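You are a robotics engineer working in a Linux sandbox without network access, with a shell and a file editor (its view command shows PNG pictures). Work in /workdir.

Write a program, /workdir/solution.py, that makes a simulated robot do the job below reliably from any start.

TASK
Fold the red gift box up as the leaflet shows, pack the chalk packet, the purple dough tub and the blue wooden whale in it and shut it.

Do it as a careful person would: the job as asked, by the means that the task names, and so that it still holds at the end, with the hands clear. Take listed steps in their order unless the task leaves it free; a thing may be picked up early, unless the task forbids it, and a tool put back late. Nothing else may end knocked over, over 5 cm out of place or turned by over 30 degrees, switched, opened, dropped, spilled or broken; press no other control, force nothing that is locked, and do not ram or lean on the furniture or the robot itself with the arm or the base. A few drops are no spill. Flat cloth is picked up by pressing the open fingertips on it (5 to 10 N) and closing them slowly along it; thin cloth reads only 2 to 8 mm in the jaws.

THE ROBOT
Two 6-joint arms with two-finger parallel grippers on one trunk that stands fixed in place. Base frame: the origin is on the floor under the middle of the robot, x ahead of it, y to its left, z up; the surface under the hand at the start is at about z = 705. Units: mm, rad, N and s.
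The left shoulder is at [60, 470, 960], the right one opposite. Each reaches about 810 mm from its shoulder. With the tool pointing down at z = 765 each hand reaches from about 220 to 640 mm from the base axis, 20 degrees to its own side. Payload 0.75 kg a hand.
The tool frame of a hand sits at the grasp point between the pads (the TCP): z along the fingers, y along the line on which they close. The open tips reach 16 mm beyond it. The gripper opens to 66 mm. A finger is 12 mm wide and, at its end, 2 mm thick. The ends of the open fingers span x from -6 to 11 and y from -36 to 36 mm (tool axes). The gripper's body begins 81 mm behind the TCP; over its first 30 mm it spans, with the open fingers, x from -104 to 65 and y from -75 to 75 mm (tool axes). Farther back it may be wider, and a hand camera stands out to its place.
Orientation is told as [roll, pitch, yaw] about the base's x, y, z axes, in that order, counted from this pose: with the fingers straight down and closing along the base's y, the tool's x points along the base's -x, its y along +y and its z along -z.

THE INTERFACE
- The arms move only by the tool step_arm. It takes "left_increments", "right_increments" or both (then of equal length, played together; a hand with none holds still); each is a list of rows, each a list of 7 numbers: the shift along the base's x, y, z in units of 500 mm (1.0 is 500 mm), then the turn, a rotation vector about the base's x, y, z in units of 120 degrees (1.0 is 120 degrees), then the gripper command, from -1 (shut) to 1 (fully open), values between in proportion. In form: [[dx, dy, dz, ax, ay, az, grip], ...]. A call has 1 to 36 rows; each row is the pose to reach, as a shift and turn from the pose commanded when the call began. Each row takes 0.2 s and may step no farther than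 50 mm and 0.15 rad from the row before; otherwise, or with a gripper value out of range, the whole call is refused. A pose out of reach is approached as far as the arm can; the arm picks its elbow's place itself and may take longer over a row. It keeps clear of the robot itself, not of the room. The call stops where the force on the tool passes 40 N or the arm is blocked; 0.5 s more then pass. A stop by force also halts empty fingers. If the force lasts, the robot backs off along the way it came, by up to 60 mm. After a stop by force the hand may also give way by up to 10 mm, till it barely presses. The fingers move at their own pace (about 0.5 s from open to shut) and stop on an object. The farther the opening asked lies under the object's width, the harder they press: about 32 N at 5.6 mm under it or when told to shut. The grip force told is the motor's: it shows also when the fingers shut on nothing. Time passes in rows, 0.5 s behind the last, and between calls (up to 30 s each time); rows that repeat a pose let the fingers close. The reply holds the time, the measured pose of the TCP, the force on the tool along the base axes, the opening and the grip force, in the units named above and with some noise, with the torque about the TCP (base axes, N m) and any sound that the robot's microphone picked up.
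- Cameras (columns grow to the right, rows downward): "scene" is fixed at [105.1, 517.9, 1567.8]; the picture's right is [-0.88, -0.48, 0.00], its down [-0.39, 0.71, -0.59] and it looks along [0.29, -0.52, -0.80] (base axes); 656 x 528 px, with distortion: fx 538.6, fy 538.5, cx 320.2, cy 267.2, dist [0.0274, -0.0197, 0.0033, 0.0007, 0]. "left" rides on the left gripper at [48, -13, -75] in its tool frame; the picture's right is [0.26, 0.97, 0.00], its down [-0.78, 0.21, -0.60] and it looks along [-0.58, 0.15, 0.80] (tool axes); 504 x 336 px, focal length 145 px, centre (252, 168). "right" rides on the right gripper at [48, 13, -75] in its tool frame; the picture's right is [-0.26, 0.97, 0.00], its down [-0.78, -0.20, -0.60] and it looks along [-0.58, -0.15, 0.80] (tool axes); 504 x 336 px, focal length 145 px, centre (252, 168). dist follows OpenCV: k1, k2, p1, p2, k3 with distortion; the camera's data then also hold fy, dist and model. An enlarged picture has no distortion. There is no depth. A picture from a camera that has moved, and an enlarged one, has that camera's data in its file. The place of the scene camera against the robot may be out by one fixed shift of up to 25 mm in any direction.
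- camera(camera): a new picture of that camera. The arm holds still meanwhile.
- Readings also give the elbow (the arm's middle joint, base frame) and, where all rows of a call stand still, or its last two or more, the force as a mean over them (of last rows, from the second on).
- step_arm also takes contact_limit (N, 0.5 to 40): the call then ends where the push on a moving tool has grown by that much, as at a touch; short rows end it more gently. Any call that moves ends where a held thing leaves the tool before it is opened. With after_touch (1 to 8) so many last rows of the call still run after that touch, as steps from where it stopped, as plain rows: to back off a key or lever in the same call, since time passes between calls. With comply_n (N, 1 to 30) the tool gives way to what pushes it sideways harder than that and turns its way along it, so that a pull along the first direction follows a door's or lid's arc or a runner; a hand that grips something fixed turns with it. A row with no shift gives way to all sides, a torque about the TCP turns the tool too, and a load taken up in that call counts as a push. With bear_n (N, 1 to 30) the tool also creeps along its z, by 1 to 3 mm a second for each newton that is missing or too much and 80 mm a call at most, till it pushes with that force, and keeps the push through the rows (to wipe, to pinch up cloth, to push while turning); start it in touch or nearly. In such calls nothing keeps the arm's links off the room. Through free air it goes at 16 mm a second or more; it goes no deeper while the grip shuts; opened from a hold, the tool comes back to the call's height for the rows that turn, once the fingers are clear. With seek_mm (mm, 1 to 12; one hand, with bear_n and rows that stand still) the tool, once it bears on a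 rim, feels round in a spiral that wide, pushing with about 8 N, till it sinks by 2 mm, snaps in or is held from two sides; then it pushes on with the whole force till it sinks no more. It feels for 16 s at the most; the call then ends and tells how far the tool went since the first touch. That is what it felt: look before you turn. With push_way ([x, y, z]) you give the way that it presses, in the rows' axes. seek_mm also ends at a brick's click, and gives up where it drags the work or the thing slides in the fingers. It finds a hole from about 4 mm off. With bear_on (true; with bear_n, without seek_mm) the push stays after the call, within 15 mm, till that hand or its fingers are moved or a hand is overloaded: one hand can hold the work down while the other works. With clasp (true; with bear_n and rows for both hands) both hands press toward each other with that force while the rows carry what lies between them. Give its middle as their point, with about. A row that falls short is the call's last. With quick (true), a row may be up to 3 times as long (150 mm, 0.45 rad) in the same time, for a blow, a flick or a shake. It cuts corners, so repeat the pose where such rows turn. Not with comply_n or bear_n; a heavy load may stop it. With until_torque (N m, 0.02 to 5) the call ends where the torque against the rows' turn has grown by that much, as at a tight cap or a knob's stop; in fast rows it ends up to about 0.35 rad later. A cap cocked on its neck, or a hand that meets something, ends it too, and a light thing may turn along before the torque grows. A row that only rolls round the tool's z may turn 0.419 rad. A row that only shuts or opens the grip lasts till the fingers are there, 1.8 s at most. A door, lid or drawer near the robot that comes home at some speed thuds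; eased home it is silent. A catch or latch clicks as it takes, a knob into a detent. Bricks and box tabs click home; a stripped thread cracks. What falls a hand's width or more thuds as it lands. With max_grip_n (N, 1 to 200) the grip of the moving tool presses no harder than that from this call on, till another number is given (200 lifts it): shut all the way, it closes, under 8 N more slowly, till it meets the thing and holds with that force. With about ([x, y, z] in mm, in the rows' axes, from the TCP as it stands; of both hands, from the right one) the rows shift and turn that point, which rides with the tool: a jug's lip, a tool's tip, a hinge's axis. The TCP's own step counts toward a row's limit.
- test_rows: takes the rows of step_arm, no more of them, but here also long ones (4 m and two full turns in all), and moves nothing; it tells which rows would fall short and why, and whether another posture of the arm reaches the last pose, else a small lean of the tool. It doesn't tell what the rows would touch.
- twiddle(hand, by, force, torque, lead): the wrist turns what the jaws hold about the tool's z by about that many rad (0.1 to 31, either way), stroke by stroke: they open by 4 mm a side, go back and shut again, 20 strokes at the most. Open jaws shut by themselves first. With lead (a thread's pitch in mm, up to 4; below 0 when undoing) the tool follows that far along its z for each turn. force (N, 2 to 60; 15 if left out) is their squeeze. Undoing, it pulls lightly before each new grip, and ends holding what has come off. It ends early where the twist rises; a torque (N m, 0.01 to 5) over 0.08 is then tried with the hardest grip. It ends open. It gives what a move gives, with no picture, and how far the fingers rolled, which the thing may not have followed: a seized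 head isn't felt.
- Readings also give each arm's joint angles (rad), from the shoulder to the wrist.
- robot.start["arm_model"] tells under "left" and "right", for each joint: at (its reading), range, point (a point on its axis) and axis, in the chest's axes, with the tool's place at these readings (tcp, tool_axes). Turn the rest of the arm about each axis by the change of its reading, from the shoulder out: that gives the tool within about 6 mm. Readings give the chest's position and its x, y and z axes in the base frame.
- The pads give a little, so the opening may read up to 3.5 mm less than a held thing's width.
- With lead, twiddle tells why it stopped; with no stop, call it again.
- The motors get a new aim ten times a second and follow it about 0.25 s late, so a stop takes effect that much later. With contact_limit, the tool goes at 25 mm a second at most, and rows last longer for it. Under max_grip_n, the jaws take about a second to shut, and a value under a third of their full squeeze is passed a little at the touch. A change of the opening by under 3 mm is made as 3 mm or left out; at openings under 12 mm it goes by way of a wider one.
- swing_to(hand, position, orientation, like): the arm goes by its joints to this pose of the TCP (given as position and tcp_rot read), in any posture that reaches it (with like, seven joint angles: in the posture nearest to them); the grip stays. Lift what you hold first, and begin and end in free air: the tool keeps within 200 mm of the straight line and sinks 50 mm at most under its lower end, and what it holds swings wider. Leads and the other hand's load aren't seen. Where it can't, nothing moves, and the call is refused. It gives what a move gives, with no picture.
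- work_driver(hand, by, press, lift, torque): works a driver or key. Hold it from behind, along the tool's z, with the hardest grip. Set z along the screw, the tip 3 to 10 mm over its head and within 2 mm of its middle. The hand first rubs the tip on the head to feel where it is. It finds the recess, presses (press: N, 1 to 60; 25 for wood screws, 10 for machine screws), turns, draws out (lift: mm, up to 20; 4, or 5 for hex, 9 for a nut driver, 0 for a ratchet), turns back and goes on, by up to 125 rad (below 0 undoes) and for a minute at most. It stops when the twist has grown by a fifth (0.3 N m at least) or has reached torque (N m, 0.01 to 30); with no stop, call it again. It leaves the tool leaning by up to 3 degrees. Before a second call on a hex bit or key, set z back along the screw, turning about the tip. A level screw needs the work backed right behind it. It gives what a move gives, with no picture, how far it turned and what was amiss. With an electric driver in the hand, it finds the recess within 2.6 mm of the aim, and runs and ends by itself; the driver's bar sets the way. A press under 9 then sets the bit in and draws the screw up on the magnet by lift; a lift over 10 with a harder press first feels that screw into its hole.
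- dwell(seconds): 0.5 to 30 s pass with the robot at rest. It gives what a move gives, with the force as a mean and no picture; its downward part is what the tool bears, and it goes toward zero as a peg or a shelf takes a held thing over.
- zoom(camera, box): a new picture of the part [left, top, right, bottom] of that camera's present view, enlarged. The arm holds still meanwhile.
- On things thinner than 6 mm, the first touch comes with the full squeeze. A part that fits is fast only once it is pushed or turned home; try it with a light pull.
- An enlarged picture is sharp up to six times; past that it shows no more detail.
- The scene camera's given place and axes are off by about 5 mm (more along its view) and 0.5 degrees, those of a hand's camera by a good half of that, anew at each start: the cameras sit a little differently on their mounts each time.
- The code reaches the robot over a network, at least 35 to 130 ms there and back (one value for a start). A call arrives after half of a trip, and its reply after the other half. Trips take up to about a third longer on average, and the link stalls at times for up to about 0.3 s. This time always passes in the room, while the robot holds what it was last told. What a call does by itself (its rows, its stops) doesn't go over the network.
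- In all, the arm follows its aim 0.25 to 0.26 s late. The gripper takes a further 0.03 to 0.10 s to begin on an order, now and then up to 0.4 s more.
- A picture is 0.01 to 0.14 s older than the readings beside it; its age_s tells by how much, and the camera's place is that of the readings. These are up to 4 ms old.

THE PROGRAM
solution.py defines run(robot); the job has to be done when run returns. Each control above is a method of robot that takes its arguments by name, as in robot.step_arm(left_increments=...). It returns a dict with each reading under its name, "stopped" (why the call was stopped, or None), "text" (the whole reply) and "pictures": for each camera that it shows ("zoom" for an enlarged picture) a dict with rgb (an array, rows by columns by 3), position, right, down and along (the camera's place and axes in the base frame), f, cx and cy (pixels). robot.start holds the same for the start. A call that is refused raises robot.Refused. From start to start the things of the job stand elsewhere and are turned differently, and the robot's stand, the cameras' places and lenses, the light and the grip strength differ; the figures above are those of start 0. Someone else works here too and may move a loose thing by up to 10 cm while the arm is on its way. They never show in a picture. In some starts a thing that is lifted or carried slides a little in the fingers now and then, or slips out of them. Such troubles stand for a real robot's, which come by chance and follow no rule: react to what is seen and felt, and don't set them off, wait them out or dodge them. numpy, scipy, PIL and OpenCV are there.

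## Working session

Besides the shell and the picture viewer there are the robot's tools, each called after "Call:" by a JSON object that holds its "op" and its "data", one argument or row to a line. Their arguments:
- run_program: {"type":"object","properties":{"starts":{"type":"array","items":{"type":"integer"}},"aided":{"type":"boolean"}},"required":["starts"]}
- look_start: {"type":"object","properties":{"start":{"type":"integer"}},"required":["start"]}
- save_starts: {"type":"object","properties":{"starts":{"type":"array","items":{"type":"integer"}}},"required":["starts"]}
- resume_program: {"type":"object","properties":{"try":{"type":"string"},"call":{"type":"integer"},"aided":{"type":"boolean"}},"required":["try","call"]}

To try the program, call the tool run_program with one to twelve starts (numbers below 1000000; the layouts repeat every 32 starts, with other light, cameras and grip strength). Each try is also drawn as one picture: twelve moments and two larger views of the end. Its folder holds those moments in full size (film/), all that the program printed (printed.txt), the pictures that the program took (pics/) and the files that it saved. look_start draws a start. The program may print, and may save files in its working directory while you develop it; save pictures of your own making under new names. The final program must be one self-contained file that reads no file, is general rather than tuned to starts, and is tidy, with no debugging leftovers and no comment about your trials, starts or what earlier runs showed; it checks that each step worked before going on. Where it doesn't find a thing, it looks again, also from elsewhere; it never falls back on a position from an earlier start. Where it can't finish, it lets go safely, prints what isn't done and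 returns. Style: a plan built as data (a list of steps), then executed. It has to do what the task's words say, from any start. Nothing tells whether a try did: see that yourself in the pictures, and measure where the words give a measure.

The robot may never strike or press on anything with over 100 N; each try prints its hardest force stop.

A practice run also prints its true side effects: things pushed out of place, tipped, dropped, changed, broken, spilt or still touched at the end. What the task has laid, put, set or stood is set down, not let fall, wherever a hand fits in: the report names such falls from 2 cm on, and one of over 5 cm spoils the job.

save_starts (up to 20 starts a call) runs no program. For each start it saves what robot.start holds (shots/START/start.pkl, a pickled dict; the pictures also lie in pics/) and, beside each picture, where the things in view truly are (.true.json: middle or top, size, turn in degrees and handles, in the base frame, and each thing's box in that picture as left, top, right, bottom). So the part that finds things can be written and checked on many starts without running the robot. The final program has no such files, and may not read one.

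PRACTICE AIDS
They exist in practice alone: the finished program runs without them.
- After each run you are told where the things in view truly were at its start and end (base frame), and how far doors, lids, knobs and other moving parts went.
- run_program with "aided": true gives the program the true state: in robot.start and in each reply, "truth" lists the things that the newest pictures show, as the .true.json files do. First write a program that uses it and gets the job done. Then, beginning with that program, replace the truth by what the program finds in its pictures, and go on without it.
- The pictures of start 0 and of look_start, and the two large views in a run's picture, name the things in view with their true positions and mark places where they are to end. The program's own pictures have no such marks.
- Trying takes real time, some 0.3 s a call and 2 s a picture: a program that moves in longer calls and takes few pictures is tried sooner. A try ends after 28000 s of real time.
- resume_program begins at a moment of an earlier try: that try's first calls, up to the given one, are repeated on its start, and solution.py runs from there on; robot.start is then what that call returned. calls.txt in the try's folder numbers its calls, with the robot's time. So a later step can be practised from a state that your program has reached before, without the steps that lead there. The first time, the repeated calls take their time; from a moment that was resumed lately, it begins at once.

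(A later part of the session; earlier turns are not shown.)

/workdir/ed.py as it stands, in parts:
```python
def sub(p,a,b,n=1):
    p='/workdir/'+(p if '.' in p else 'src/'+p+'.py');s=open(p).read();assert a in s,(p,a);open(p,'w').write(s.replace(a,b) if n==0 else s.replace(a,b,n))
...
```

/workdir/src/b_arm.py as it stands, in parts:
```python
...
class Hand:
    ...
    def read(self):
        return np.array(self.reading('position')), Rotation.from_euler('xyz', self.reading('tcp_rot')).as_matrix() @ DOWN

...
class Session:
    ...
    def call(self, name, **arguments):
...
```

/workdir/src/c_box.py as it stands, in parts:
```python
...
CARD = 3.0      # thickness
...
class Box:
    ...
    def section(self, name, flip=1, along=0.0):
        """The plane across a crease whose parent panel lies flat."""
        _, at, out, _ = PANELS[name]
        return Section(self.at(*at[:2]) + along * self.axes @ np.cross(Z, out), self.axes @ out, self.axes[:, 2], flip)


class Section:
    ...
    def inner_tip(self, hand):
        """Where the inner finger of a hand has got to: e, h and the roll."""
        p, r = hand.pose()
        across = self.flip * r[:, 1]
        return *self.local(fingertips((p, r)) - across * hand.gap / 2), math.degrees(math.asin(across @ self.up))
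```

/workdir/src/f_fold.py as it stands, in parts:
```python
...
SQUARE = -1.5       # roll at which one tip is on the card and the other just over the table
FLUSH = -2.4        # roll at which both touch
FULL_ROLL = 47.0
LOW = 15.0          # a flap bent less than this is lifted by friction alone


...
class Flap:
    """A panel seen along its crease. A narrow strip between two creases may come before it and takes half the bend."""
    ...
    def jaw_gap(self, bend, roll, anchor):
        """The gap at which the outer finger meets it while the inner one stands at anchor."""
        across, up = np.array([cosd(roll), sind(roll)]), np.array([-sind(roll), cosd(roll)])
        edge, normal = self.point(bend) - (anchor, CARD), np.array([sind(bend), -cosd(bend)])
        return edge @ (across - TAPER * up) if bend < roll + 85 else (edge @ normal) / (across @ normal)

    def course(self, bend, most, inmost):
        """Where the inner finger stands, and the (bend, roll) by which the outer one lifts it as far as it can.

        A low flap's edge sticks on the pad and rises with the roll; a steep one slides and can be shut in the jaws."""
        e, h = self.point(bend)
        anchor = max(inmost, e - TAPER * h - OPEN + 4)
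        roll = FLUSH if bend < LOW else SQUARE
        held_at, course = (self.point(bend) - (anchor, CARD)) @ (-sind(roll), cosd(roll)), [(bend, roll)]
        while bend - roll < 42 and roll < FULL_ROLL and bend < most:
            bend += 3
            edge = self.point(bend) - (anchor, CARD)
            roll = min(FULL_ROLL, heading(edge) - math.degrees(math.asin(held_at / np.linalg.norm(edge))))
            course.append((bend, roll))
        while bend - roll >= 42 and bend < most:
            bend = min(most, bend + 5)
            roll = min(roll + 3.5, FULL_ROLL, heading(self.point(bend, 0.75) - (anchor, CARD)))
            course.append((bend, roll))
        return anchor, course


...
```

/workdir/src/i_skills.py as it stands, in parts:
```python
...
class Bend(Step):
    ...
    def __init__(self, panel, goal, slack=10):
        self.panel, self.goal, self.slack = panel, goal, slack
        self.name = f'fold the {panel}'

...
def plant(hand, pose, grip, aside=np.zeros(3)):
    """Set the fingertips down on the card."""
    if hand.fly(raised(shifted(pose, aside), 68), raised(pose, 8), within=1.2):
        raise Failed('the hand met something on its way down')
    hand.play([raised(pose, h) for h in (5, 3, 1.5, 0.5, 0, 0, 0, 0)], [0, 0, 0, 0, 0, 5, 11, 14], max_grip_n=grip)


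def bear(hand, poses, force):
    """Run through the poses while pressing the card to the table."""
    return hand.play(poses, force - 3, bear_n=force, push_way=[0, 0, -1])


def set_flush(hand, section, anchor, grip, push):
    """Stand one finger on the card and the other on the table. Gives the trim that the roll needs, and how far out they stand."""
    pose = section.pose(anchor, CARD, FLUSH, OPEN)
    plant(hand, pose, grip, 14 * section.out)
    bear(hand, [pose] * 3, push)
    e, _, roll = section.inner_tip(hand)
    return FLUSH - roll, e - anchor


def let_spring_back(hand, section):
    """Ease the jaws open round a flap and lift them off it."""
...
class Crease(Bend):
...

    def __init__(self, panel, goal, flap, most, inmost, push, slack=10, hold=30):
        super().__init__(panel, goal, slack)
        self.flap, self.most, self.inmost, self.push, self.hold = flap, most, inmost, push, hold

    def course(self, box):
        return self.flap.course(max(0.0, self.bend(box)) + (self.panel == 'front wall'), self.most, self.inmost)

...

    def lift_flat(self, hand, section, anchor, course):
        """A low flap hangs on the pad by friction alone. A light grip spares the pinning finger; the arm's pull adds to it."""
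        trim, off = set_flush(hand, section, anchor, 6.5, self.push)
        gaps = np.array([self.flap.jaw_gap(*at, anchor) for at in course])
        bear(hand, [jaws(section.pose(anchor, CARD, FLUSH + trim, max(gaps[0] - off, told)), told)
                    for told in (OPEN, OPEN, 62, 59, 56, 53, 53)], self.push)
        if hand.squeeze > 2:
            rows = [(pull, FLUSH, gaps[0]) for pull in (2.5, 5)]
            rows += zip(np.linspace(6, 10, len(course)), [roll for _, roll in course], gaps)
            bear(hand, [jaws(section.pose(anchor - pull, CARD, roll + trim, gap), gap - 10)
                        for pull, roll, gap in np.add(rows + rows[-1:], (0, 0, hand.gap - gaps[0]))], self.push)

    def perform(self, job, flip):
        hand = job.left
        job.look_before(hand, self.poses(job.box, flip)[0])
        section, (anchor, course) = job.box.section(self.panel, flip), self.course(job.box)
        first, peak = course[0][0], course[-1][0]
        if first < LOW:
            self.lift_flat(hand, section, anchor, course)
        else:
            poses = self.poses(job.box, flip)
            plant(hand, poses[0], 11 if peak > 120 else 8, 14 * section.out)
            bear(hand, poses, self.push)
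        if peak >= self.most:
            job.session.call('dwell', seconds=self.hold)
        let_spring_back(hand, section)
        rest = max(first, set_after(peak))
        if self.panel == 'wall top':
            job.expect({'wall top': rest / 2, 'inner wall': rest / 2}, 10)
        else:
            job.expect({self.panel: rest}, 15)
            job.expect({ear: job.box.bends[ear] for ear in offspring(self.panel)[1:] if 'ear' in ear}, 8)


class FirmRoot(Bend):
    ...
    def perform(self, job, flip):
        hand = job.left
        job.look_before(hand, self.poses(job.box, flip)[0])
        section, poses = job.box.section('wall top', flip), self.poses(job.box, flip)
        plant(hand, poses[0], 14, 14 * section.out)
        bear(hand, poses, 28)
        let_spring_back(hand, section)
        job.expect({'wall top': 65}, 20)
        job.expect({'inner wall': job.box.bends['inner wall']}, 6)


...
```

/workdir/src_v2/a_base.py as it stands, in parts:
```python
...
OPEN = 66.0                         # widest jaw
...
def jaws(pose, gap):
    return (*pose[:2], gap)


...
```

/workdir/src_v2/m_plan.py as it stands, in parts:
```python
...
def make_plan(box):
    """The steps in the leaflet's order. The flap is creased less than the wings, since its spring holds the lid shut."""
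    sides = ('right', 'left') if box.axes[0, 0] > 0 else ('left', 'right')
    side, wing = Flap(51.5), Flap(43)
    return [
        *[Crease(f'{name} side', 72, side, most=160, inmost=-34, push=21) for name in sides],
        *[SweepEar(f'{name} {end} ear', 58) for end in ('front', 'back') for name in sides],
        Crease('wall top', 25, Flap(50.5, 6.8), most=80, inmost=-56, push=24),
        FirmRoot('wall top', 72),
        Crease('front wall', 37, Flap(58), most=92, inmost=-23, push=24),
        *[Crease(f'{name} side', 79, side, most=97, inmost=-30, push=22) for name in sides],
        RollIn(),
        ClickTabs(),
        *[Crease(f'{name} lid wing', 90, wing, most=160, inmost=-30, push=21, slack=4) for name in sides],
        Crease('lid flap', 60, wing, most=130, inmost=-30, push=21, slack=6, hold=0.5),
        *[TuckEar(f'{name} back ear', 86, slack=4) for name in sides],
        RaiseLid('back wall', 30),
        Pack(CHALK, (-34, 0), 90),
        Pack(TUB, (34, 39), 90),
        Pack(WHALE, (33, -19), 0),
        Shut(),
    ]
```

```bash
cd /workdir && python3 - <<'E'
from ed import sub
f='src/i_skills.py'
sub(f,'''def set_flush(hand, section, anchor, grip, push):
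    """Stand one finger on the card and the other on the table. Gives the trim that the roll needs, and how far out they stand."""
    pose = section.pose(anchor, CARD, FLUSH, OPEN)
    plant(hand, pose, grip, 14 * section.out)
    bear(hand, [pose] * 3, push)
    e, _, roll = section.inner_tip(hand)
    return FLUSH - roll, e - anchor


''','')
sub(f,'''    def lift_flat(self, hand, section, anchor, course):
        """A low flap hangs on the pad by friction alone. A light grip spares the pinning finger; the arm's pull adds to it."""
        trim, off = set_flush(hand, section, anchor, 6.5, self.push)
        gaps = np.array([self.flap.jaw_gap(*at, anchor) for at in course])
        bear(hand, [jaws(section.pose(anchor, CARD, FLUSH + trim, max(gaps[0] - off, told)), told)
                    for told in (OPEN, OPEN, 62, 59, 56, 53, 53)], self.push)
        if hand.squeeze > 2:
            rows = [(pull, FLUSH, gaps[0]) for pull in (2.5, 5)]
            rows += zip(np.linspace(6, 10, len(course)), [roll for _, roll in course], gaps)
            bear(hand, [jaws(section.pose(anchor - pull, CARD, roll + trim, gap), gap - 10)
                        for pull, roll, gap in np.add(rows + rows[-1:], (0, 0, hand.gap - gaps[0]))], self.push)
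''','''    def lift_by_edge(self, hand, section, anchor, course):
        """A low flap hangs on the pad by friction alone. A light grip spares the pinning finger; the arm's pull adds to it."""
        rolls, gaps = [roll for _, roll in course], [self.flap.jaw_gap(*at, anchor) for at in course]
        pose = section.pose(anchor, CARD, rolls[0], OPEN)
        plant(hand, pose, 6.5, 14 * section.out)
        bear(hand, [pose] * 3, PIN)
        e, _, roll = section.inner_tip(hand)
        trim = rolls[0] - roll
        bear(hand, [jaws(section.pose(anchor, CARD, rolls[0] + trim, max(gaps[0] + anchor - e, told)), told)
                    for told in (OPEN, OPEN, 62, 59, 56, 53, 53)], PIN)
        if hand.squeeze > 2:
            rows = [(2.5, rolls[0], gaps[0]), (5, rolls[0], gaps[0]), *zip(np.linspace(6, 10, len(course)), rolls, gaps)]
            bear(hand, [jaws(section.pose(anchor - pull, CARD, roll, gap), gap - 10)
                        for pull, roll, gap in np.add(rows + rows[-1:], (0, trim, hand.gap - gaps[0]))], PIN)
''')
sub(f,'''        if first < LOW:
            self.lift_flat(hand, section, anchor, course)''','''        if peak - course[-1][1] < SLIDES and first < 30:
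            self.lift_by_edge(hand, section, anchor, course)''')
sub(f,"bear(hand, poses, self.push)\n        if peak >=","bear(hand, poses, PIN)\n        if peak >=")
sub(f,'''    def __init__(self, panel, goal, flap, most, inmost, push, slack=10, hold=30):
        super().__init__(panel, goal, slack)
        self.flap, self.most, self.inmost, self.push, self.hold = flap, most, inmost, push, hold
''','''    def __init__(self, panel, goal, flap, most, inmost, slack=10, hold=30):
        super().__init__(panel, goal, slack)
        self.flap, self.most, self.inmost, self.hold = flap, most, inmost, hold
''')
sub(f,'''        bear(hand, poses, 28)
''','''        bear(hand, poses, 26)
        job.session.call('dwell', seconds=30)
''')
sub('src/f_fold.py',"LOW = 15.0          # a flap bent less than this is lifted by friction alone\n","SLIDES = 42.0       # a flap bent this much more than the roll slides up the pad\nPIN = 21.0          # force that pins the card (N)\n")
sub('src/f_fold.py',"FLUSH if bend < LOW else SQUARE","FLUSH if bend < 6 else SQUARE")
sub('src/f_fold.py',"while bend - roll < 42 and","while bend - roll < SLIDES and")
sub('src/f_fold.py',"while bend - roll >= 42 and","while bend - roll >= SLIDES and")
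import re
s=open('src/m_plan.py').read();s=re.sub(r', push=\d+','',s).replace("most=80, inmost=-56","most=80, inmost=-56, hold=0.5");open('src/m_plan.py','w').write(s)
E
python3 - <<'E'
from lk import *
for name,flap,most,inm in (('side',Flap(51.5),160,-34),('wing',Flap(43),160,-30),('fw',Flap(58),92,-23),('wt',Flap(50.5,6.8),80,-56)):
    print(name,[(b,int(flap.course(b,most,inm)[1][-1][0]),int(flap.course(b,most,inm)[1][-1][1])) for b in (0,5,10,15,20,23,26,29,32,36,40,50)])
E
```

```text
side [(0, 60, 47), (5, 65, 47), (10, 70, 47), (15, 75, 47), (20, 83, 47), (23, 160, 47), (26, 160, 47), (29, 160, 47), (32, 160, 47), (36, 160, 47), (40, 160, 47), (50, 160, 47)]
wing [(0, 69, 47), (5, 77, 47), (10, 82, 47), (15, 87, 47), (20, 160, 47), (23, 160, 47), (26, 160, 47), (29, 160, 47), (32, 160, 47), (36, 160, 47), (40, 160, 47), (50, 160, 47)]
fw [(0, 54, 47), (5, 59, 47), (10, 64, 47), (15, 69, 47), (20, 77, 47), (23, 80, 47), (26, 86, 47), (29, 92, 47), (32, 92, 45), (36, 92, 39), (40, 92, 35), (50, 92, 30)]
wt [(0, 57, 47), (5, 62, 47), (10, 67, 47), (15, 75, 47), (20, 80, 47), (23, 80, 43), (26, 80, 40), (29, 80, 37), (32, 80, 32), (36, 80, 29), (40, 80, 28), (50, 80, 19)]
```

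```bash
cd /workdir; ls; wc -l src/*.py dev.py; cat src/a_base.py src/b_arm.py
```

```text
__pycache__
brief.sh
crop.py
d62.py
dev.py
e1.py
e10.py
e11.py
e2.py
e3.py
e4.py
e5.py
e6.py
e7.py
e8.py
e9.py
ed.py
ev.py
fing.py
fit0.py
fit1.py
full.py
kin.py
last.sh
lay.py
lg.sh
lib0.py
lib1.py
lk.py
mk.sh
mont.py
off.py
old_cal.py
pics
r.py
rcal.pkl
runs
shots
show.sh
sim.py
solution.py
src
src_v1
src_v2
start0
t.py
t2.py
tab.py
util.py
v
x_stroke.py
x_trace.py
   112 src/a_base.py
   305 src/b_arm.py
   140 src/c_box.py
   246 src/d_see.py
   102 src/e_room.py
    81 src/f_fold.py
    61 src/g_eyes.py
   113 src/h_place.py
   309 src/i_skills.py
   141 src/j_pack.py
    82 src/k_shut.py
   274 src/l_job.py
    26 src/m_plan.py
    16 src/y_run.py
   112 dev.py
  2120 total
import math
import re
from functools import partial
from itertools import product, takewhile

import numpy as np
import cv2
from scipy.ndimage import binary_opening, distance_transform_edt, grey_erosion, map_coordinates, maximum_filter1d
from scipy.optimize import least_squares
from scipy.spatial.transform import Rotation

X, Y, Z = np.eye(3)
DOWN = np.diag([-1.0, 1.0, -1.0])   # tool axes with the fingers straight down
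TIP = 16.0                          # fingertips beyond the TCP
OPEN = 66.0                         # widest jaw
TABLE = 705.0                       # height of the table top


class Failed(Exception):
    """A step could not be done."""


# ---------------------------------------------------------------- geometry

def unit(v):
    v = np.asarray(v, float)
    return v / np.linalg.norm(v)


def rot(axis, angle):
    x, y, z = axis
    k = np.array([[0, -z, y], [z, 0, -x], [-y, x, 0]])
    return np.eye(3) + math.sin(angle) * k + (1 - math.cos(angle)) * k @ k


def turn(axis, degrees):
    return rot(axis, math.radians(degrees))


def exp_rot(v):
    angle = np.linalg.norm(v)
    return np.eye(3) if angle < 1e-12 else rot(np.asarray(v) / angle, angle)


def log_rot(r):
    return Rotation.from_matrix(r).as_rotvec()


def sind(a):
    return np.sin(np.radians(a))


def cosd(a):
    return np.cos(np.radians(a))


def heading(v):
    return math.degrees(math.atan2(v[1], v[0]))


def toward(degrees):
    return np.array([cosd(degrees), sind(degrees), 0.0])


def wrap(degrees):
    return (degrees + 180) % 360 - 180


def tool(yaw, lean_to=0.0, lean=0.0):
    """Tool axes: turned by yaw, with the wrist leaning toward the heading lean_to."""
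    return turn((-sind(lean_to), cosd(lean_to), 0), lean) @ turn(Z, yaw) @ DOWN


def leaned(pose, pivot, change):
    """The pose turned about a point."""
    return (pivot + change @ (pose[0] - pivot), change @ pose[1], *pose[2:])


def shifted(pose, by):
    return (pose[0] + by, *pose[1:])


def raised(pose, by):
    return shifted(pose, by * Z)


def jaws(pose, gap):
    return (*pose[:2], gap)


def fingertips(pose):
    return pose[0] + TIP * pose[1][:, 2]


def between_rows(rows, count):
    """The rows with evenly spaced ones between them."""
    return np.vstack([np.linspace(a, b, count, endpoint=False) for a, b in zip(rows, rows[1:])] + [rows[-1:]])


def project(cam, points):
    d = np.asarray(points, float) - cam['position']
    depth = np.maximum(d @ cam['along'], 1.0)
    x, y = d @ cam['right'] / depth, d @ cam['down'] / depth
    if 'dist' in cam:
        k1, k2, p1, p2, k3 = cam['dist']
        r2 = np.minimum(x * x + y * y, 2)
        g = 1 + k1 * r2 + k2 * r2 ** 2 + k3 * r2 ** 3
        x, y = (x * g + 2 * p1 * x * y + p2 * (r2 + 2 * x * x),
                y * g + p1 * (r2 + 2 * y * y) + 2 * p2 * x * y)
    return np.stack([cam['cx'] + cam['f'] * x, cam['cy'] + cam.get('fy', cam['f']) * y], -1)


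# ---------------------------------------------------------------- the arms

class Arm:
    """Kinematics and friction of one arm. Its angles are: swivel, shoulder, elbow, roll, pitch, roll."""

    # Lag of each joint behind its aim (rad): constant, per load, per side, per side and load.
    FRICTION = np.array([[0, 0, 4, 0], [0, 0, 8, 5], [0, 0, 6, 5], [0, 0, 3, 0], [0, 0, 4, 0], [0, 0, 5, 0]]) / 1000
    FRICTION_SPREAD = np.array([2, 12, 3, 4]) / 1000
    STIFFNESS = np.array([350, 350, 400, 140, 140, 100])     # N m per rad

    def __init__(self, start, name):
        model = start['arm_model'][name]
        shoulder, elbow, wrist = (np.array(model['point'][j]) for j in (1, 3, 5))
        self.shoulder = shoulder + np.round(start['chest position'], -1)
        self.upper, self.fore = np.linalg.norm(elbow - shoulder), np.linalg.norm(wrist - elbow)
        self.hand = np.linalg.norm(model['tcp'] - wrist)
        self.crank = model['at'][3] - math.acos(unit(elbow - shoulder) @ unit(wrist - elbow))
        self.sense = np.sign(model['axis'][0][2])
        self.limits = np.delete(model['range'], 2, 0) + np.array([0, 1, -1, 0, 0, 0])[:, None] * self.crank
        self.offsets = np.zeros(6)      # true joint angles less the read ones
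        self.mount = np.zeros(6)        # shift and turn of the hand camera on its mount
        self.side = np.zeros(6)         # the way each joint last slid, -1 to 1
        self.friction = self.FRICTION.copy()
        self.lags = []

    def chain(self, q):
        """TCP, tool axes, and a point and the axis of every joint."""
        r, p, points, axes = np.eye(3), self.shoulder, [], []
        for axis, angle, length in zip((Z, Y, Y, Z, Y, Z), q, (0, self.upper, self.fore, 0, self.hand, 0)):
            points.append(p)
            axes.append(r @ axis)
            r = r @ rot(axis, angle)
            p = p + length * r[:, 2]
        return p, r, np.array(points), np.array(axes)

    def forward(self, q):
        return self.chain(q)[:2]

    def inverse(self, p, r, near=None):
        d = p - self.hand * r[:, 2] - self.shoulder
        bend = math.acos(np.clip((d @ d - self.upper ** 2 - self.fore ** 2) / (2 * self.upper * self.fore), -1, 1))
        tilt = math.atan2(math.hypot(d[0], d[1]), d[2]) - math.atan2(self.fore * math.sin(bend),
                                                                     self.upper + self.fore * math.cos(bend))
        swivel = math.atan2(d[1], d[0])
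        m = (rot(Z, swivel) @ rot(Y, tilt + bend)).T @ r
        q = np.array([swivel, tilt, bend, math.atan2(m[1, 2], m[0, 2]), math.acos(np.clip(m[2, 2], -1, 1)),
                      math.atan2(m[2, 1], -m[2, 0])])
        if near is not None:
            q += 2 * np.pi * np.round((near - q) / (2 * np.pi))
        return q

    def margins(self, p, r):
        """How far (rad) paths, which run along the last axis, keep from the joint limits and from singular postures."""
        d = p - self.hand * r[..., 2] - self.shoulder
        out = np.hypot(d[..., 0], d[..., 1])
        stretch = (np.sum(d * d, -1) - self.upper ** 2 - self.fore ** 2) / (2 * self.upper * self.fore)
        bend = np.arccos(np.clip(stretch, -1, 1))
        tilt = np.arctan2(out, d[..., 2]) - np.arctan2(self.fore * np.sin(bend), self.upper + self.fore * np.cos(bend))
        swivel = np.arctan2(d[..., 1], d[..., 0])
        angles = np.stack([swivel, tilt + bend], -1)
        m = Rotation.from_euler('ZY', angles.reshape(-1, 2)).inv().as_matrix().reshape(r.shape) @ r
        q = np.stack([swivel, tilt, bend, np.unwrap(np.arctan2(m[..., 1, 2], m[..., 0, 2])),
                      np.arccos(np.clip(m[..., 2, 2], -1, 1)), np.unwrap(np.arctan2(m[..., 2, 1], -m[..., 2, 0]))], -1)
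        q -= self.offsets
        return np.min([(q - self.limits[:, 0]).min(-1), (self.limits[:, 1] - q).min(-1), 2 * (q[..., 4] - 0.1),
                       q[..., 2] - 0.2 - np.maximum(stretch - 1, 0), (out - 130) / 300], 0).min(-1)

    def margin(self, poses):
        return float(self.margins(np.array([pose[0] for pose in poses]), np.array([pose[1] for pose in poses])))

    def pulled_in(self, pose):
        """The pose, moved level toward the shoulder if the arm would have to stretch for it."""
        d = pose[0] - self.hand * pose[1][:, 2] - self.shoulder
        excess = math.hypot(d[0], d[1]) - math.sqrt(max(0, (self.upper + self.fore - 12) ** 2 - d[2] ** 2))
        return shifted(pose, -max(0, excess) * toward(heading(d)))

    def robot_angles(self, q):
        s = self.sense
        return [float(v) for v in (s * q[0], q[1] - self.crank, 0, q[2] + self.crank, s * q[3], q[4], s * q[5])]

    def friction_terms(self, q, side):
        p, r, points, axes = self.chain(q)
        masses = [((points[1] + points[2]) / 2, 1), ((points[2] + points[4]) / 2, 3),
                  (p - 120 * r[:, 2] - 10 * r[:, 0], 5)]
        load = 0.0012 * sum(np.sum(axes * np.cross(c - points, -Z), 1) * (np.arange(6) <= last) for c, last in masses)
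        return np.stack([np.ones(6), load, side, side * np.abs(load)], 1)

    def lag(self, q, side):
        return np.sum(self.friction_terms(q, side) * self.friction, 1)

    def give(self, q, force):
        """How far the joints give when the fingertips exert this force."""
        p, r, points, axes = self.chain(q)
        return np.cross(axes, p + TIP * r[:, 2] - points) @ force / 1000 / self.STIFFNESS

    def learn(self, q, side, lag, slid):
        """Refit the friction to the lags seen after free moves, the latest counting most."""
        self.lags = self.lags[-59:] + [(self.friction_terms(q, side), lag, slid)]
        terms, lags, used = (np.array(v) for v in zip(*self.lags))
        weights = used * 0.93 ** np.arange(len(lags))[::-1, None] / 0.0015 ** 2
        for j in range(6):
            f, w = terms[:, j], weights[:, j]
            self.friction[j] = self.FRICTION[j] + np.linalg.solve(
                f.T @ (f * w[:, None]) + np.diag(self.FRICTION_SPREAD ** -2),
                f.T @ (w * (lags[:, j] - f @ self.FRICTION[j])))

    def camera(self, picture, offsets=None, mount=None, angles=None):
        """The picture with its camera where it truly was, or where it is at other joint angles."""
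        offsets = self.offsets if offsets is None else offsets
        mount = self.mount if mount is None else mount
        p, r = self.forward(picture['angles'])
        true_p, true_r = self.forward((picture['angles'] if angles is None else angles) + offsets)
        m = true_r @ exp_rot(mount[3:]) @ r.T
        return dict(picture, position=true_p + true_r @ (r.T @ (picture['position'] - p) + mount[:3]),
                    **{k: m @ picture[k] for k in ('right', 'down', 'along')})


class Hand:
    """Moves one hand through poses (TCP, tool axes, jaw gap) given as they truly are."""

    def __init__(self, session, name):
        self.session, self.name = session, name
        self.arm = Arm(session.last, name)
        self.aim = self.read()          # the pose that the robot has been told
        self.exact = False              # whether that is known rather than reckoned
        self.goal = (*self.read(), self.gap)
        self.lens = dict(session.last['pictures'][name], angles=self.angles())

    def reading(self, key):
        return self.session.last[f'{self.name}_{key}']

    @property
    def gap(self):
        return self.reading('finger_gap')

    @property
    def squeeze(self):
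        return self.reading('gripper_force')

    def read(self):
        return np.array(self.reading('position')), Rotation.from_euler('xyz', self.reading('tcp_rot')).as_matrix() @ DOWN

    def angles(self):
        near = np.delete(self.reading('joint angles'), 2) * [self.arm.sense, 1, 1, self.arm.sense, 1, self.arm.sense]
        return self.arm.inverse(*self.read(), near)

    def pose(self):
        return self.arm.forward(self.angles() + self.arm.offsets)

    def picture(self, of=None):
        """A picture from this hand, enlarged round some points if they are given."""
        self.session.call('dwell', seconds=0.5)
        if of is None:
            shot = self.session.call('camera', camera=self.name)['pictures'][self.name]
        else:
            size = np.array(self.lens['rgb'].shape[1::-1])
            pixels = np.clip(project(self.arm.camera(self.lens, angles=self.angles()), of), 0, size)
            half = size * np.clip((np.ptp(pixels, axis=0) / size).max(), 1 / 6, 0.98) / 2
            middle = np.clip((pixels.min(0) + pixels.max(0)) / 2, half, size - half)
            frame = np.r_[middle - half, middle + half].round().astype(int).tolist()
            shot = self.session.call('zoom', camera=self.name, box=frame)['pictures']['zoom']
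        return dict(shot, angles=self.angles(), gap=self.gap, red=redness(shot['rgb']),
                    hidden=behind_fingers(shot, self.read(), self.gap))

    def view(self, of=None):
        return self.arm.camera(self.picture(of))

    def swing(self, pose):
        """Go by the joints through free air. This also makes the aim known exactly."""
        q = self.arm.inverse(*pose[:2]) - self.arm.offsets
        before = self.angles()
        self.aim, self.exact = self.arm.forward(q), True
        self.session.call('swing_to', hand=self.name, position=self.aim[0].tolist(), like=self.arm.robot_angles(q),
                          orientation=Rotation.from_matrix(self.aim[1] @ DOWN).as_euler('xyz').tolist())
        self.arm.side = np.clip(self.arm.side + (self.angles() - before) / 0.001, -1, 1)
        self.goal = (*self.pose(), self.goal[2])

    def path(self, waypoints, step=30.0, swivel=0.09):
        """Poses along straight lines through the waypoints; None keeps that part of the pose."""
        (p, r, g), poses = self.goal, []
        for waypoint in waypoints:
            p2, r2, g2 = (old if new is None else new for old, new in zip((p, r, g), (*waypoint, None, None)))
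            v = log_rot(r2 @ r.T)
            n = max(1, math.ceil(np.linalg.norm(p2 - p) / step), math.ceil(np.linalg.norm(v) / swivel))
            poses += [(p + (p2 - p) * t, exp_rot(v * t) @ r, g + (g2 - g) * t) for t in np.arange(1, n + 1) / n]
            p, r, g = np.asarray(p2, float), r2, g2
        return poses

    def rows(self, poses, pushes):
        """For each pose, joint aims that lead it by the joints' lag and give, in steps that the robot takes."""
        arm, rows = self.arm, []
        q, side, told = self.angles() + arm.offsets, arm.side, arm.inverse(*self.aim, self.angles())
        for index, (pose, push) in enumerate(zip(poses, pushes)):
            new = arm.inverse(*pose[:2], q)
            side = np.clip(side + (new - q) / 0.001, -1, 1)
            aim = new - arm.offsets + arm.lag(new, side) + arm.give(new, -push * Z)
            (p, r), (p2, r2) = arm.forward(told), arm.forward(aim)
            n = math.ceil(max(1, np.linalg.norm(p2 - p) / 45, np.linalg.norm(log_rot(r2 @ r.T)) / 0.135,
                              np.abs(aim - told).max() / 0.2))
            rows += [dict(index=index, goal=pose, angles=told + (aim - told) * k / n, side=side,
                          slid=np.abs(new - q) > 0.004) for k in range(1, n + 1)]
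            q, told = new, aim
        return rows

    def increment(self, row):
        (p0, r0), (p, r) = self.aim, self.arm.forward(row['angles'])
        return [*((p - p0) / 500).tolist(), *(log_rot(r @ r0.T) / math.radians(120)).tolist(),
                float(np.clip(2 * row['goal'][2] / OPEN - 1, -1, 1))]

    def arrive(self, row):
        self.aim, self.goal, self.arm.side = self.arm.forward(row['angles']), row['goal'], row['side']

    def halt(self, before, gap, why):
        """Take note of where a stop has left the hand."""
        self.arm.side = np.clip(self.arm.side + (self.angles() - before) / 0.001, -1, 1)
        self.goal, self.exact = (*self.pose(), gap), False
        self.aim = self.arm.forward(self.angles() + self.arm.lag(self.angles(), self.arm.side) * ('measured one' not in why))

    def play(self, poses, push=0.0, free=False, carrying=False, **options):
        """Run through the poses, pressing down with push (N). Returns why the robot stopped early, or None."""
        pushes = np.broadcast_to(push, len(poses))
        rows = self.rows(poses, pushes)
        while rows:
            increments = list(takewhile(lambda v: np.linalg.norm(v[3:6]) < 1, map(self.increment, rows[:36])))
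            last, before = rows[len(increments) - 1], self.angles()
            stopped = self.session.call('step_arm', **{f'{self.name}_increments': increments}, **options)['stopped']
            if stopped:
                at = re.search(r'row (\d+)', stopped)
                last = rows[min(int(at[1]), len(increments)) - 1] if at else last
                self.halt(before, last['goal'][2], stopped)
                if carrying or 'left the tool' not in stopped:
                    return stopped
                rest = last['index'] + 1        # card that slides out of the jaws is no reason to stop
                return self.play(poses[rest:], pushes[rest:], **options)
            self.arrive(last)
            rows = rows[len(increments):]
            self.exact &= 'bear_n' not in options
            if free and self.exact:
                self.arm.learn(self.angles(), last['side'], last['angles'] - self.angles(), last['slid'])
        return None

    def move(self, *waypoints, step=30.0, swivel=0.09, **options):
        return self.play(self.path(waypoints, step, swivel), **options)

    def fly(self, *waypoints, within=None):
        """Move through free air, easing in; with a tolerance, trim what error is left."""
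        poses = [self.goal] + self.path(waypoints)
        (p, r, _), (p2, r2, g) = poses[-2:]
        v = log_rot(r2 @ r.T)
        stopped = self.play(poses[1:-1] + [(p + (p2 - p) * t, exp_rot(v * t) @ r, g) for t in (0.6, 0.85, 1)], free=True)
        for _ in range(4):
            if stopped or within is None or np.linalg.norm(self.pose()[0] - p2) < within:
                break
            stopped = self.trim()
        return stopped

    def trim(self):
        """Shift the aim by what the hand has missed its goal by."""
        arm, now = self.arm, self.angles()
        wanted = arm.inverse(*self.goal[:2], now) - arm.offsets
        self.aim, self.exact = arm.forward(now + arm.lag(now, arm.side)), False
        row = dict(goal=self.goal, angles=wanted + arm.lag(wanted, arm.side))
        stopped = self.session.call('step_arm', **{f'{self.name}_increments': [self.increment(row)] * 2})['stopped']
        self.aim = arm.forward(row['angles'])
        return stopped

    def touch(self, depth, force=5):
        """Sink slowly by up to depth. True if the hand met something."""
        return self.move((self.goal[0] - depth * Z,), step=0.7, contact_limit=force) is not None


def play_together(tracks, **options):
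    """Run both hands through their poses, which lie close together, in step. Returns why they stopped early, or None."""
    session = next(iter(tracks)).session
    rows = {hand: hand.rows(poses, np.zeros(len(poses))) for hand, poses in tracks.items()}
    count = max(map(len, rows.values()))
    for first in range(0, count, 36):
        part = {hand: (own + own[-1:] * count)[first:min(count, first + 36)] for hand, own in rows.items()}
        before = {hand: hand.angles() for hand in tracks}
        stopped = session.call('step_arm', **{f'{hand.name}_increments': [hand.increment(row) for row in own]
                                              for hand, own in part.items()}, **options)['stopped']
        for hand, own in part.items():
            hand.halt(before[hand], own[-1]['goal'][2], stopped) if stopped else hand.arrive(own[-1])
        if stopped:
            return stopped
    return None


class Session:
    """The robot with its latest readings."""

    def __init__(self, robot):
        self.robot, self.last, self.clicks = robot, robot.start, 0

    def call(self, name, **arguments):
        try:
            reply = getattr(self.robot, name)(**arguments)
        except self.robot.Refused as why:
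            raise Failed(f'the robot refused a move ({why})') from why
        if 'left_position' in reply:
            self.last = reply
        self.clicks += sum(line.count('click') for line in reply['text'].splitlines() if line.startswith('heard'))
        return reply
```

```bash
cd /workdir; cat src/c_box.py; cat src/f_fold.py
```

```text
# ---------------------------------------------------------------- the box

CARD = 3.0      # thickness


def box_panels():
    """name: (parent, a point of its crease, direction away from the crease, outline), on the flat blank.

    The origin is the middle of the floor and y points toward the lid."""
    def both(half):
        return half + [(-x, y) for x, y in half[::-1]]

    panels = {
        'floor': (None, (0, 0), (1, 0), both([(91.5, -76.6), (91.5, 76.6)])),
        'front wall': ('floor', (0, -76.6), (0, -1), both([(93.5, -127.7), (93.5, -76.6)])),
        'wall top': ('front wall', (0, -127.7), (0, -1), both([(89, -134.5), (89, -127.7)])),
        'inner wall': ('wall top', (0, -134.5), (0, -1),
                       both([(33, -185), (35, -188), (65, -188), (67, -185), (86, -185), (89, -134.5)])),
        'back wall': ('floor', (0, 76.6), (0, 1), both([(93.5, 76.6), (93.5, 127.6)])),
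        'lid': ('back wall', (0, 127.6), (0, 1), both([(87.2, 127.6), (87.2, 270.7)])),
        'lid flap': ('lid', (0, 270.7), (0, 1), both([(82, 270.7), (70.5, 314)])),
    }
    for side, s in (('right', 1), ('left', -1)):
        def placed(outline, t=1):
            return [(s * x, t * y) for x, y in outline][::s * t]

        panels[f'{side} side'] = ('floor', (91.5 * s, 0), (s, 0),
                                  placed([(91.5, -73.2), (143, -73.2), (143, 73.2), (91.5, 73.2)]))
        for end, t in (('front', -1), ('back', 1)):
            panels[f'{side} {end} ear'] = (f'{side} side', (118 * s, 73.2 * t), (0, t),
                                           placed([(95, 73.2), (141, 73.2), (141, 113.5), (131, 133), (95, 133)], t))
        panels[f'{side} lid wing'] = ('lid', (87.2 * s, 212), (s, 0),
                                      placed([(87.2, 135), (100, 142), (112, 153), (130, 182), (130, 248), (87.2, 264)]))
    return {name: (parent, np.array([*at, CARD / 2]), np.array([*out, 0.0]), np.array(outline, float))
            for name, (parent, at, out, outline) in panels.items()}


PANELS = box_panels()
HULLS = {name: cv2.convexHull(panel[3].astype('f4'))[:, 0].astype(float) for name, panel in PANELS.items()}


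def offspring(name):
    """A panel and all that hang on it."""
    return [name] + [n for child, panel in PANELS.items() if panel[0] == name for n in offspring(child)]


def panel_length(name):
    _, at, out, outline = PANELS[name]
    return np.sort((outline - at[:2]) @ out[:2])[-1 - 4 * (name == 'inner wall')]


class Box:
    """Where the box stands and how far each crease is bent (degrees)."""

    def __init__(self, origin, axes, bends=None):
        self.origin, self.axes = np.array(origin, float), axes
        self.bends = dict.fromkeys(PANELS, 0.0) | (bends or {})

    def frames(self):
        """For each panel, the turn and shift that take it from the flat blank to the room."""
        frames = {None: (self.axes, self.origin)}
        for name, (parent, at, out, _) in PANELS.items():
            r, t = frames[parent]
            bend = turn((out[1], -out[0], 0), self.bends[name])
            frames[name] = (r @ bend, t + r @ (at - bend @ at))
        return frames

    @property
    def yaw(self):
        return heading(self.axes[:, 0])

    def placed(self, x, y, yaw):
        return Box((x, y, TABLE), turn(Z, yaw), self.bends)

    def bent(self, bends):
        return Box(self.origin, self.axes, self.bends | bends)

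    def corners(self, names=PANELS):
        """The corners of each of these panels."""
        frames = self.frames()
        return [np.c_[HULLS[name], np.full(len(HULLS[name]), CARD / 2)] @ frames[name][0].T + frames[name][1]
                for name in names]

    @property
    def top(self):
        return np.vstack(self.corners())[:, 2].max()

    def distance(self, points, but=()):
        """How far the points are from the nearest card, but for some panels."""
        nearest, frames = np.inf, self.frames()
        for name in PANELS.keys() - but:
            (r, t), hull = frames[name], HULLS[name]
            flat = (points - t) @ r
            beside = np.linalg.norm(flat[..., :2] - np.clip(flat[..., :2], hull.min(0), hull.max(0)), axis=-1)
            nearest = np.minimum(nearest, np.hypot(beside, flat[..., 2] - CARD / 2))
        return nearest

    def at(self, x, y, z=0.0):
        return self.origin + self.axes @ (x, y, z)

    def local(self, points):
        return (points - self.origin) @ self.axes

    def holds(self, point):
        return (np.abs(self.local(point)[:2]) < (90, 75)).all()

    def section(self, name, flip=1, along=0.0):
        """The plane across a crease whose parent panel lies flat."""
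        _, at, out, _ = PANELS[name]
        return Section(self.at(*at[:2]) + along * self.axes @ np.cross(Z, out), self.axes @ out, self.axes[:, 2], flip)


class Section:
    """A plane across a crease: e points outward from the crease, h up from the table.

    The jaws close in this plane; roll lifts the outer finger above the inner one."""

    def __init__(self, origin, out, up, flip):
        self.origin, self.out, self.up, self.flip = origin, out, up, flip

    def point(self, e, h):
        return self.origin + e * self.out + h * self.up

    def pose(self, e, h, roll, gap, finger=-1):
        """The pose with the tip of the inner finger (-1), the outer one (1) or their middle (0) at (e, h)."""
        across = self.out * cosd(roll) + self.up * sind(roll)
        z = self.out * sind(roll) - self.up * cosd(roll)
        y = across * self.flip
        return self.point(e, h) - finger * across * gap / 2 - TIP * z, np.stack([np.cross(y, z), y, z], 1), gap

    def local(self, p):
        return np.array([(p - self.origin) @ self.out, (p - self.origin) @ self.up])

    def inner_tip(self, hand):
        """Where the inner finger of a hand has got to: e, h and the roll."""
        p, r = hand.pose()
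        across = self.flip * r[:, 1]
        return *self.local(fingertips((p, r)) - across * hand.gap / 2), math.degrees(math.asin(across @ self.up))


# ---------------------------------------------------------------- folding

TAPER = 0.093       # the pads lean apart behind their tips by this much per mm
SQUARE = -1.5       # roll at which one tip is on the card and the other just over the table
FLUSH = -2.4        # roll at which both touch
FULL_ROLL = 47.0
SLIDES = 42.0       # a flap bent this much more than the roll slides up the pad
PIN = 21.0          # force that pins the card (N)


def set_after(peak):
    """The bend that a crease keeps once it has been bent this far."""
    return max(0.0, 0.6 * (peak - 17))


class Flap:
    """A panel seen along its crease. A narrow strip between two creases may come before it and takes half the bend."""

    def __init__(self, length, strip=0.0):
        self.length, self.strip = length, strip

    def point(self, bend, share=1.0):
        """The point of its outer face at this share of its length."""
        along, normal = np.array([cosd(bend), sind(bend)]), np.array([sind(bend), -cosd(bend)])
        root = self.strip * np.array([cosd(bend / 2), sind(bend / 2)]) + (0, CARD / 2)
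        return root + share * self.length * along + CARD / 2 * normal

    def jaw_gap(self, bend, roll, anchor):
        """The gap at which the outer finger meets it while the inner one stands at anchor."""
        across, up = np.array([cosd(roll), sind(roll)]), np.array([-sind(roll), cosd(roll)])
        edge, normal = self.point(bend) - (anchor, CARD), np.array([sind(bend), -cosd(bend)])
        return edge @ (across - TAPER * up) if bend < roll + 85 else (edge @ normal) / (across @ normal)

    def course(self, bend, most, inmost):
        """Where the inner finger stands, and the (bend, roll) by which the outer one lifts it as far as it can.

        A low flap's edge sticks on the pad and rises with the roll; a steep one slides and can be shut in the jaws."""
        e, h = self.point(bend)
        anchor = max(inmost, e - TAPER * h - OPEN + 4)
        roll = FLUSH if bend < 6 else SQUARE
        held_at, course = (self.point(bend) - (anchor, CARD)) @ (-sind(roll), cosd(roll)), [(bend, roll)]
        while bend - roll < SLIDES and roll < FULL_ROLL and bend < most:
            bend += 3
            edge = self.point(bend) - (anchor, CARD)
            roll = min(FULL_ROLL, heading(edge) - math.degrees(math.asin(held_at / np.linalg.norm(edge))))
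            course.append((bend, roll))
        while bend - roll >= SLIDES and bend < most:
            bend = min(most, bend + 5)
            roll = min(roll + 3.5, FULL_ROLL, heading(self.point(bend, 0.75) - (anchor, CARD)))
            course.append((bend, roll))
        return anchor, course


def ear_poses(box, name, flip, most=140):
    """One finger stands inside the corner, where it backs the side, and the other sweeps the ear round against it."""
    side, _, out, _ = PANELS[name]
    inward, ahead = -box.axes @ PANELS[side][2], box.axes @ out
    anchor = np.array([17.0, -30.0])
    foot = box.at(PANELS[side][1][0], PANELS[name][1][1], CARD) + anchor[0] * inward + anchor[1] * ahead
    overhang = 50 * cosd(box.bends[side]) - 30 * sind(min(0, box.bends[name]))
    swings = np.arange(25, 70)
    clear = anchor[0] - (OPEN + 4) * sind(swings) + 19 * cosd(swings) < -overhang - 8
    first = swings[np.argmax(clear)] if clear.any() else swings[-1]
    tips = [anchor + OPEN * np.array([-sind(first), cosd(first)])]
    for bend in np.linspace(0, most, 15):
        radius = 28 + 4 * bend / 140
        tips.append(radius * np.array([sind(bend), cosd(bend)]) + CARD / 2 * np.array([-cosd(bend), sind(bend)]))
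    return [Section(foot, unit(u * inward + v * ahead), box.axes[:, 2], flip).pose(0, 0, 3.5, min(OPEN, math.hypot(u, v)))
            for u, v in tips - anchor]


def tuck_poses(box, name, flip, most=121):
    """One finger stands on the back wall, and the other draws the ear in toward it."""
    side, _, out, _ = PANELS[name]
    inward, ahead = -box.axes @ PANELS[side][2], box.axes @ out
    anchor = np.array([72.0, 25.0])
    foot = box.at(PANELS[side][1][0], PANELS[name][1][1], CARD) + anchor[0] * inward + anchor[1] * ahead
    tips = [40 * np.array([sind(bend), cosd(bend)]) for bend in np.linspace(22, most, 14)]
    return [Section(foot, unit(u * inward + v * ahead), box.axes[:, 2], flip).pose(0, 0, 5, math.hypot(u, v))
            for u, v in tips - anchor]
```

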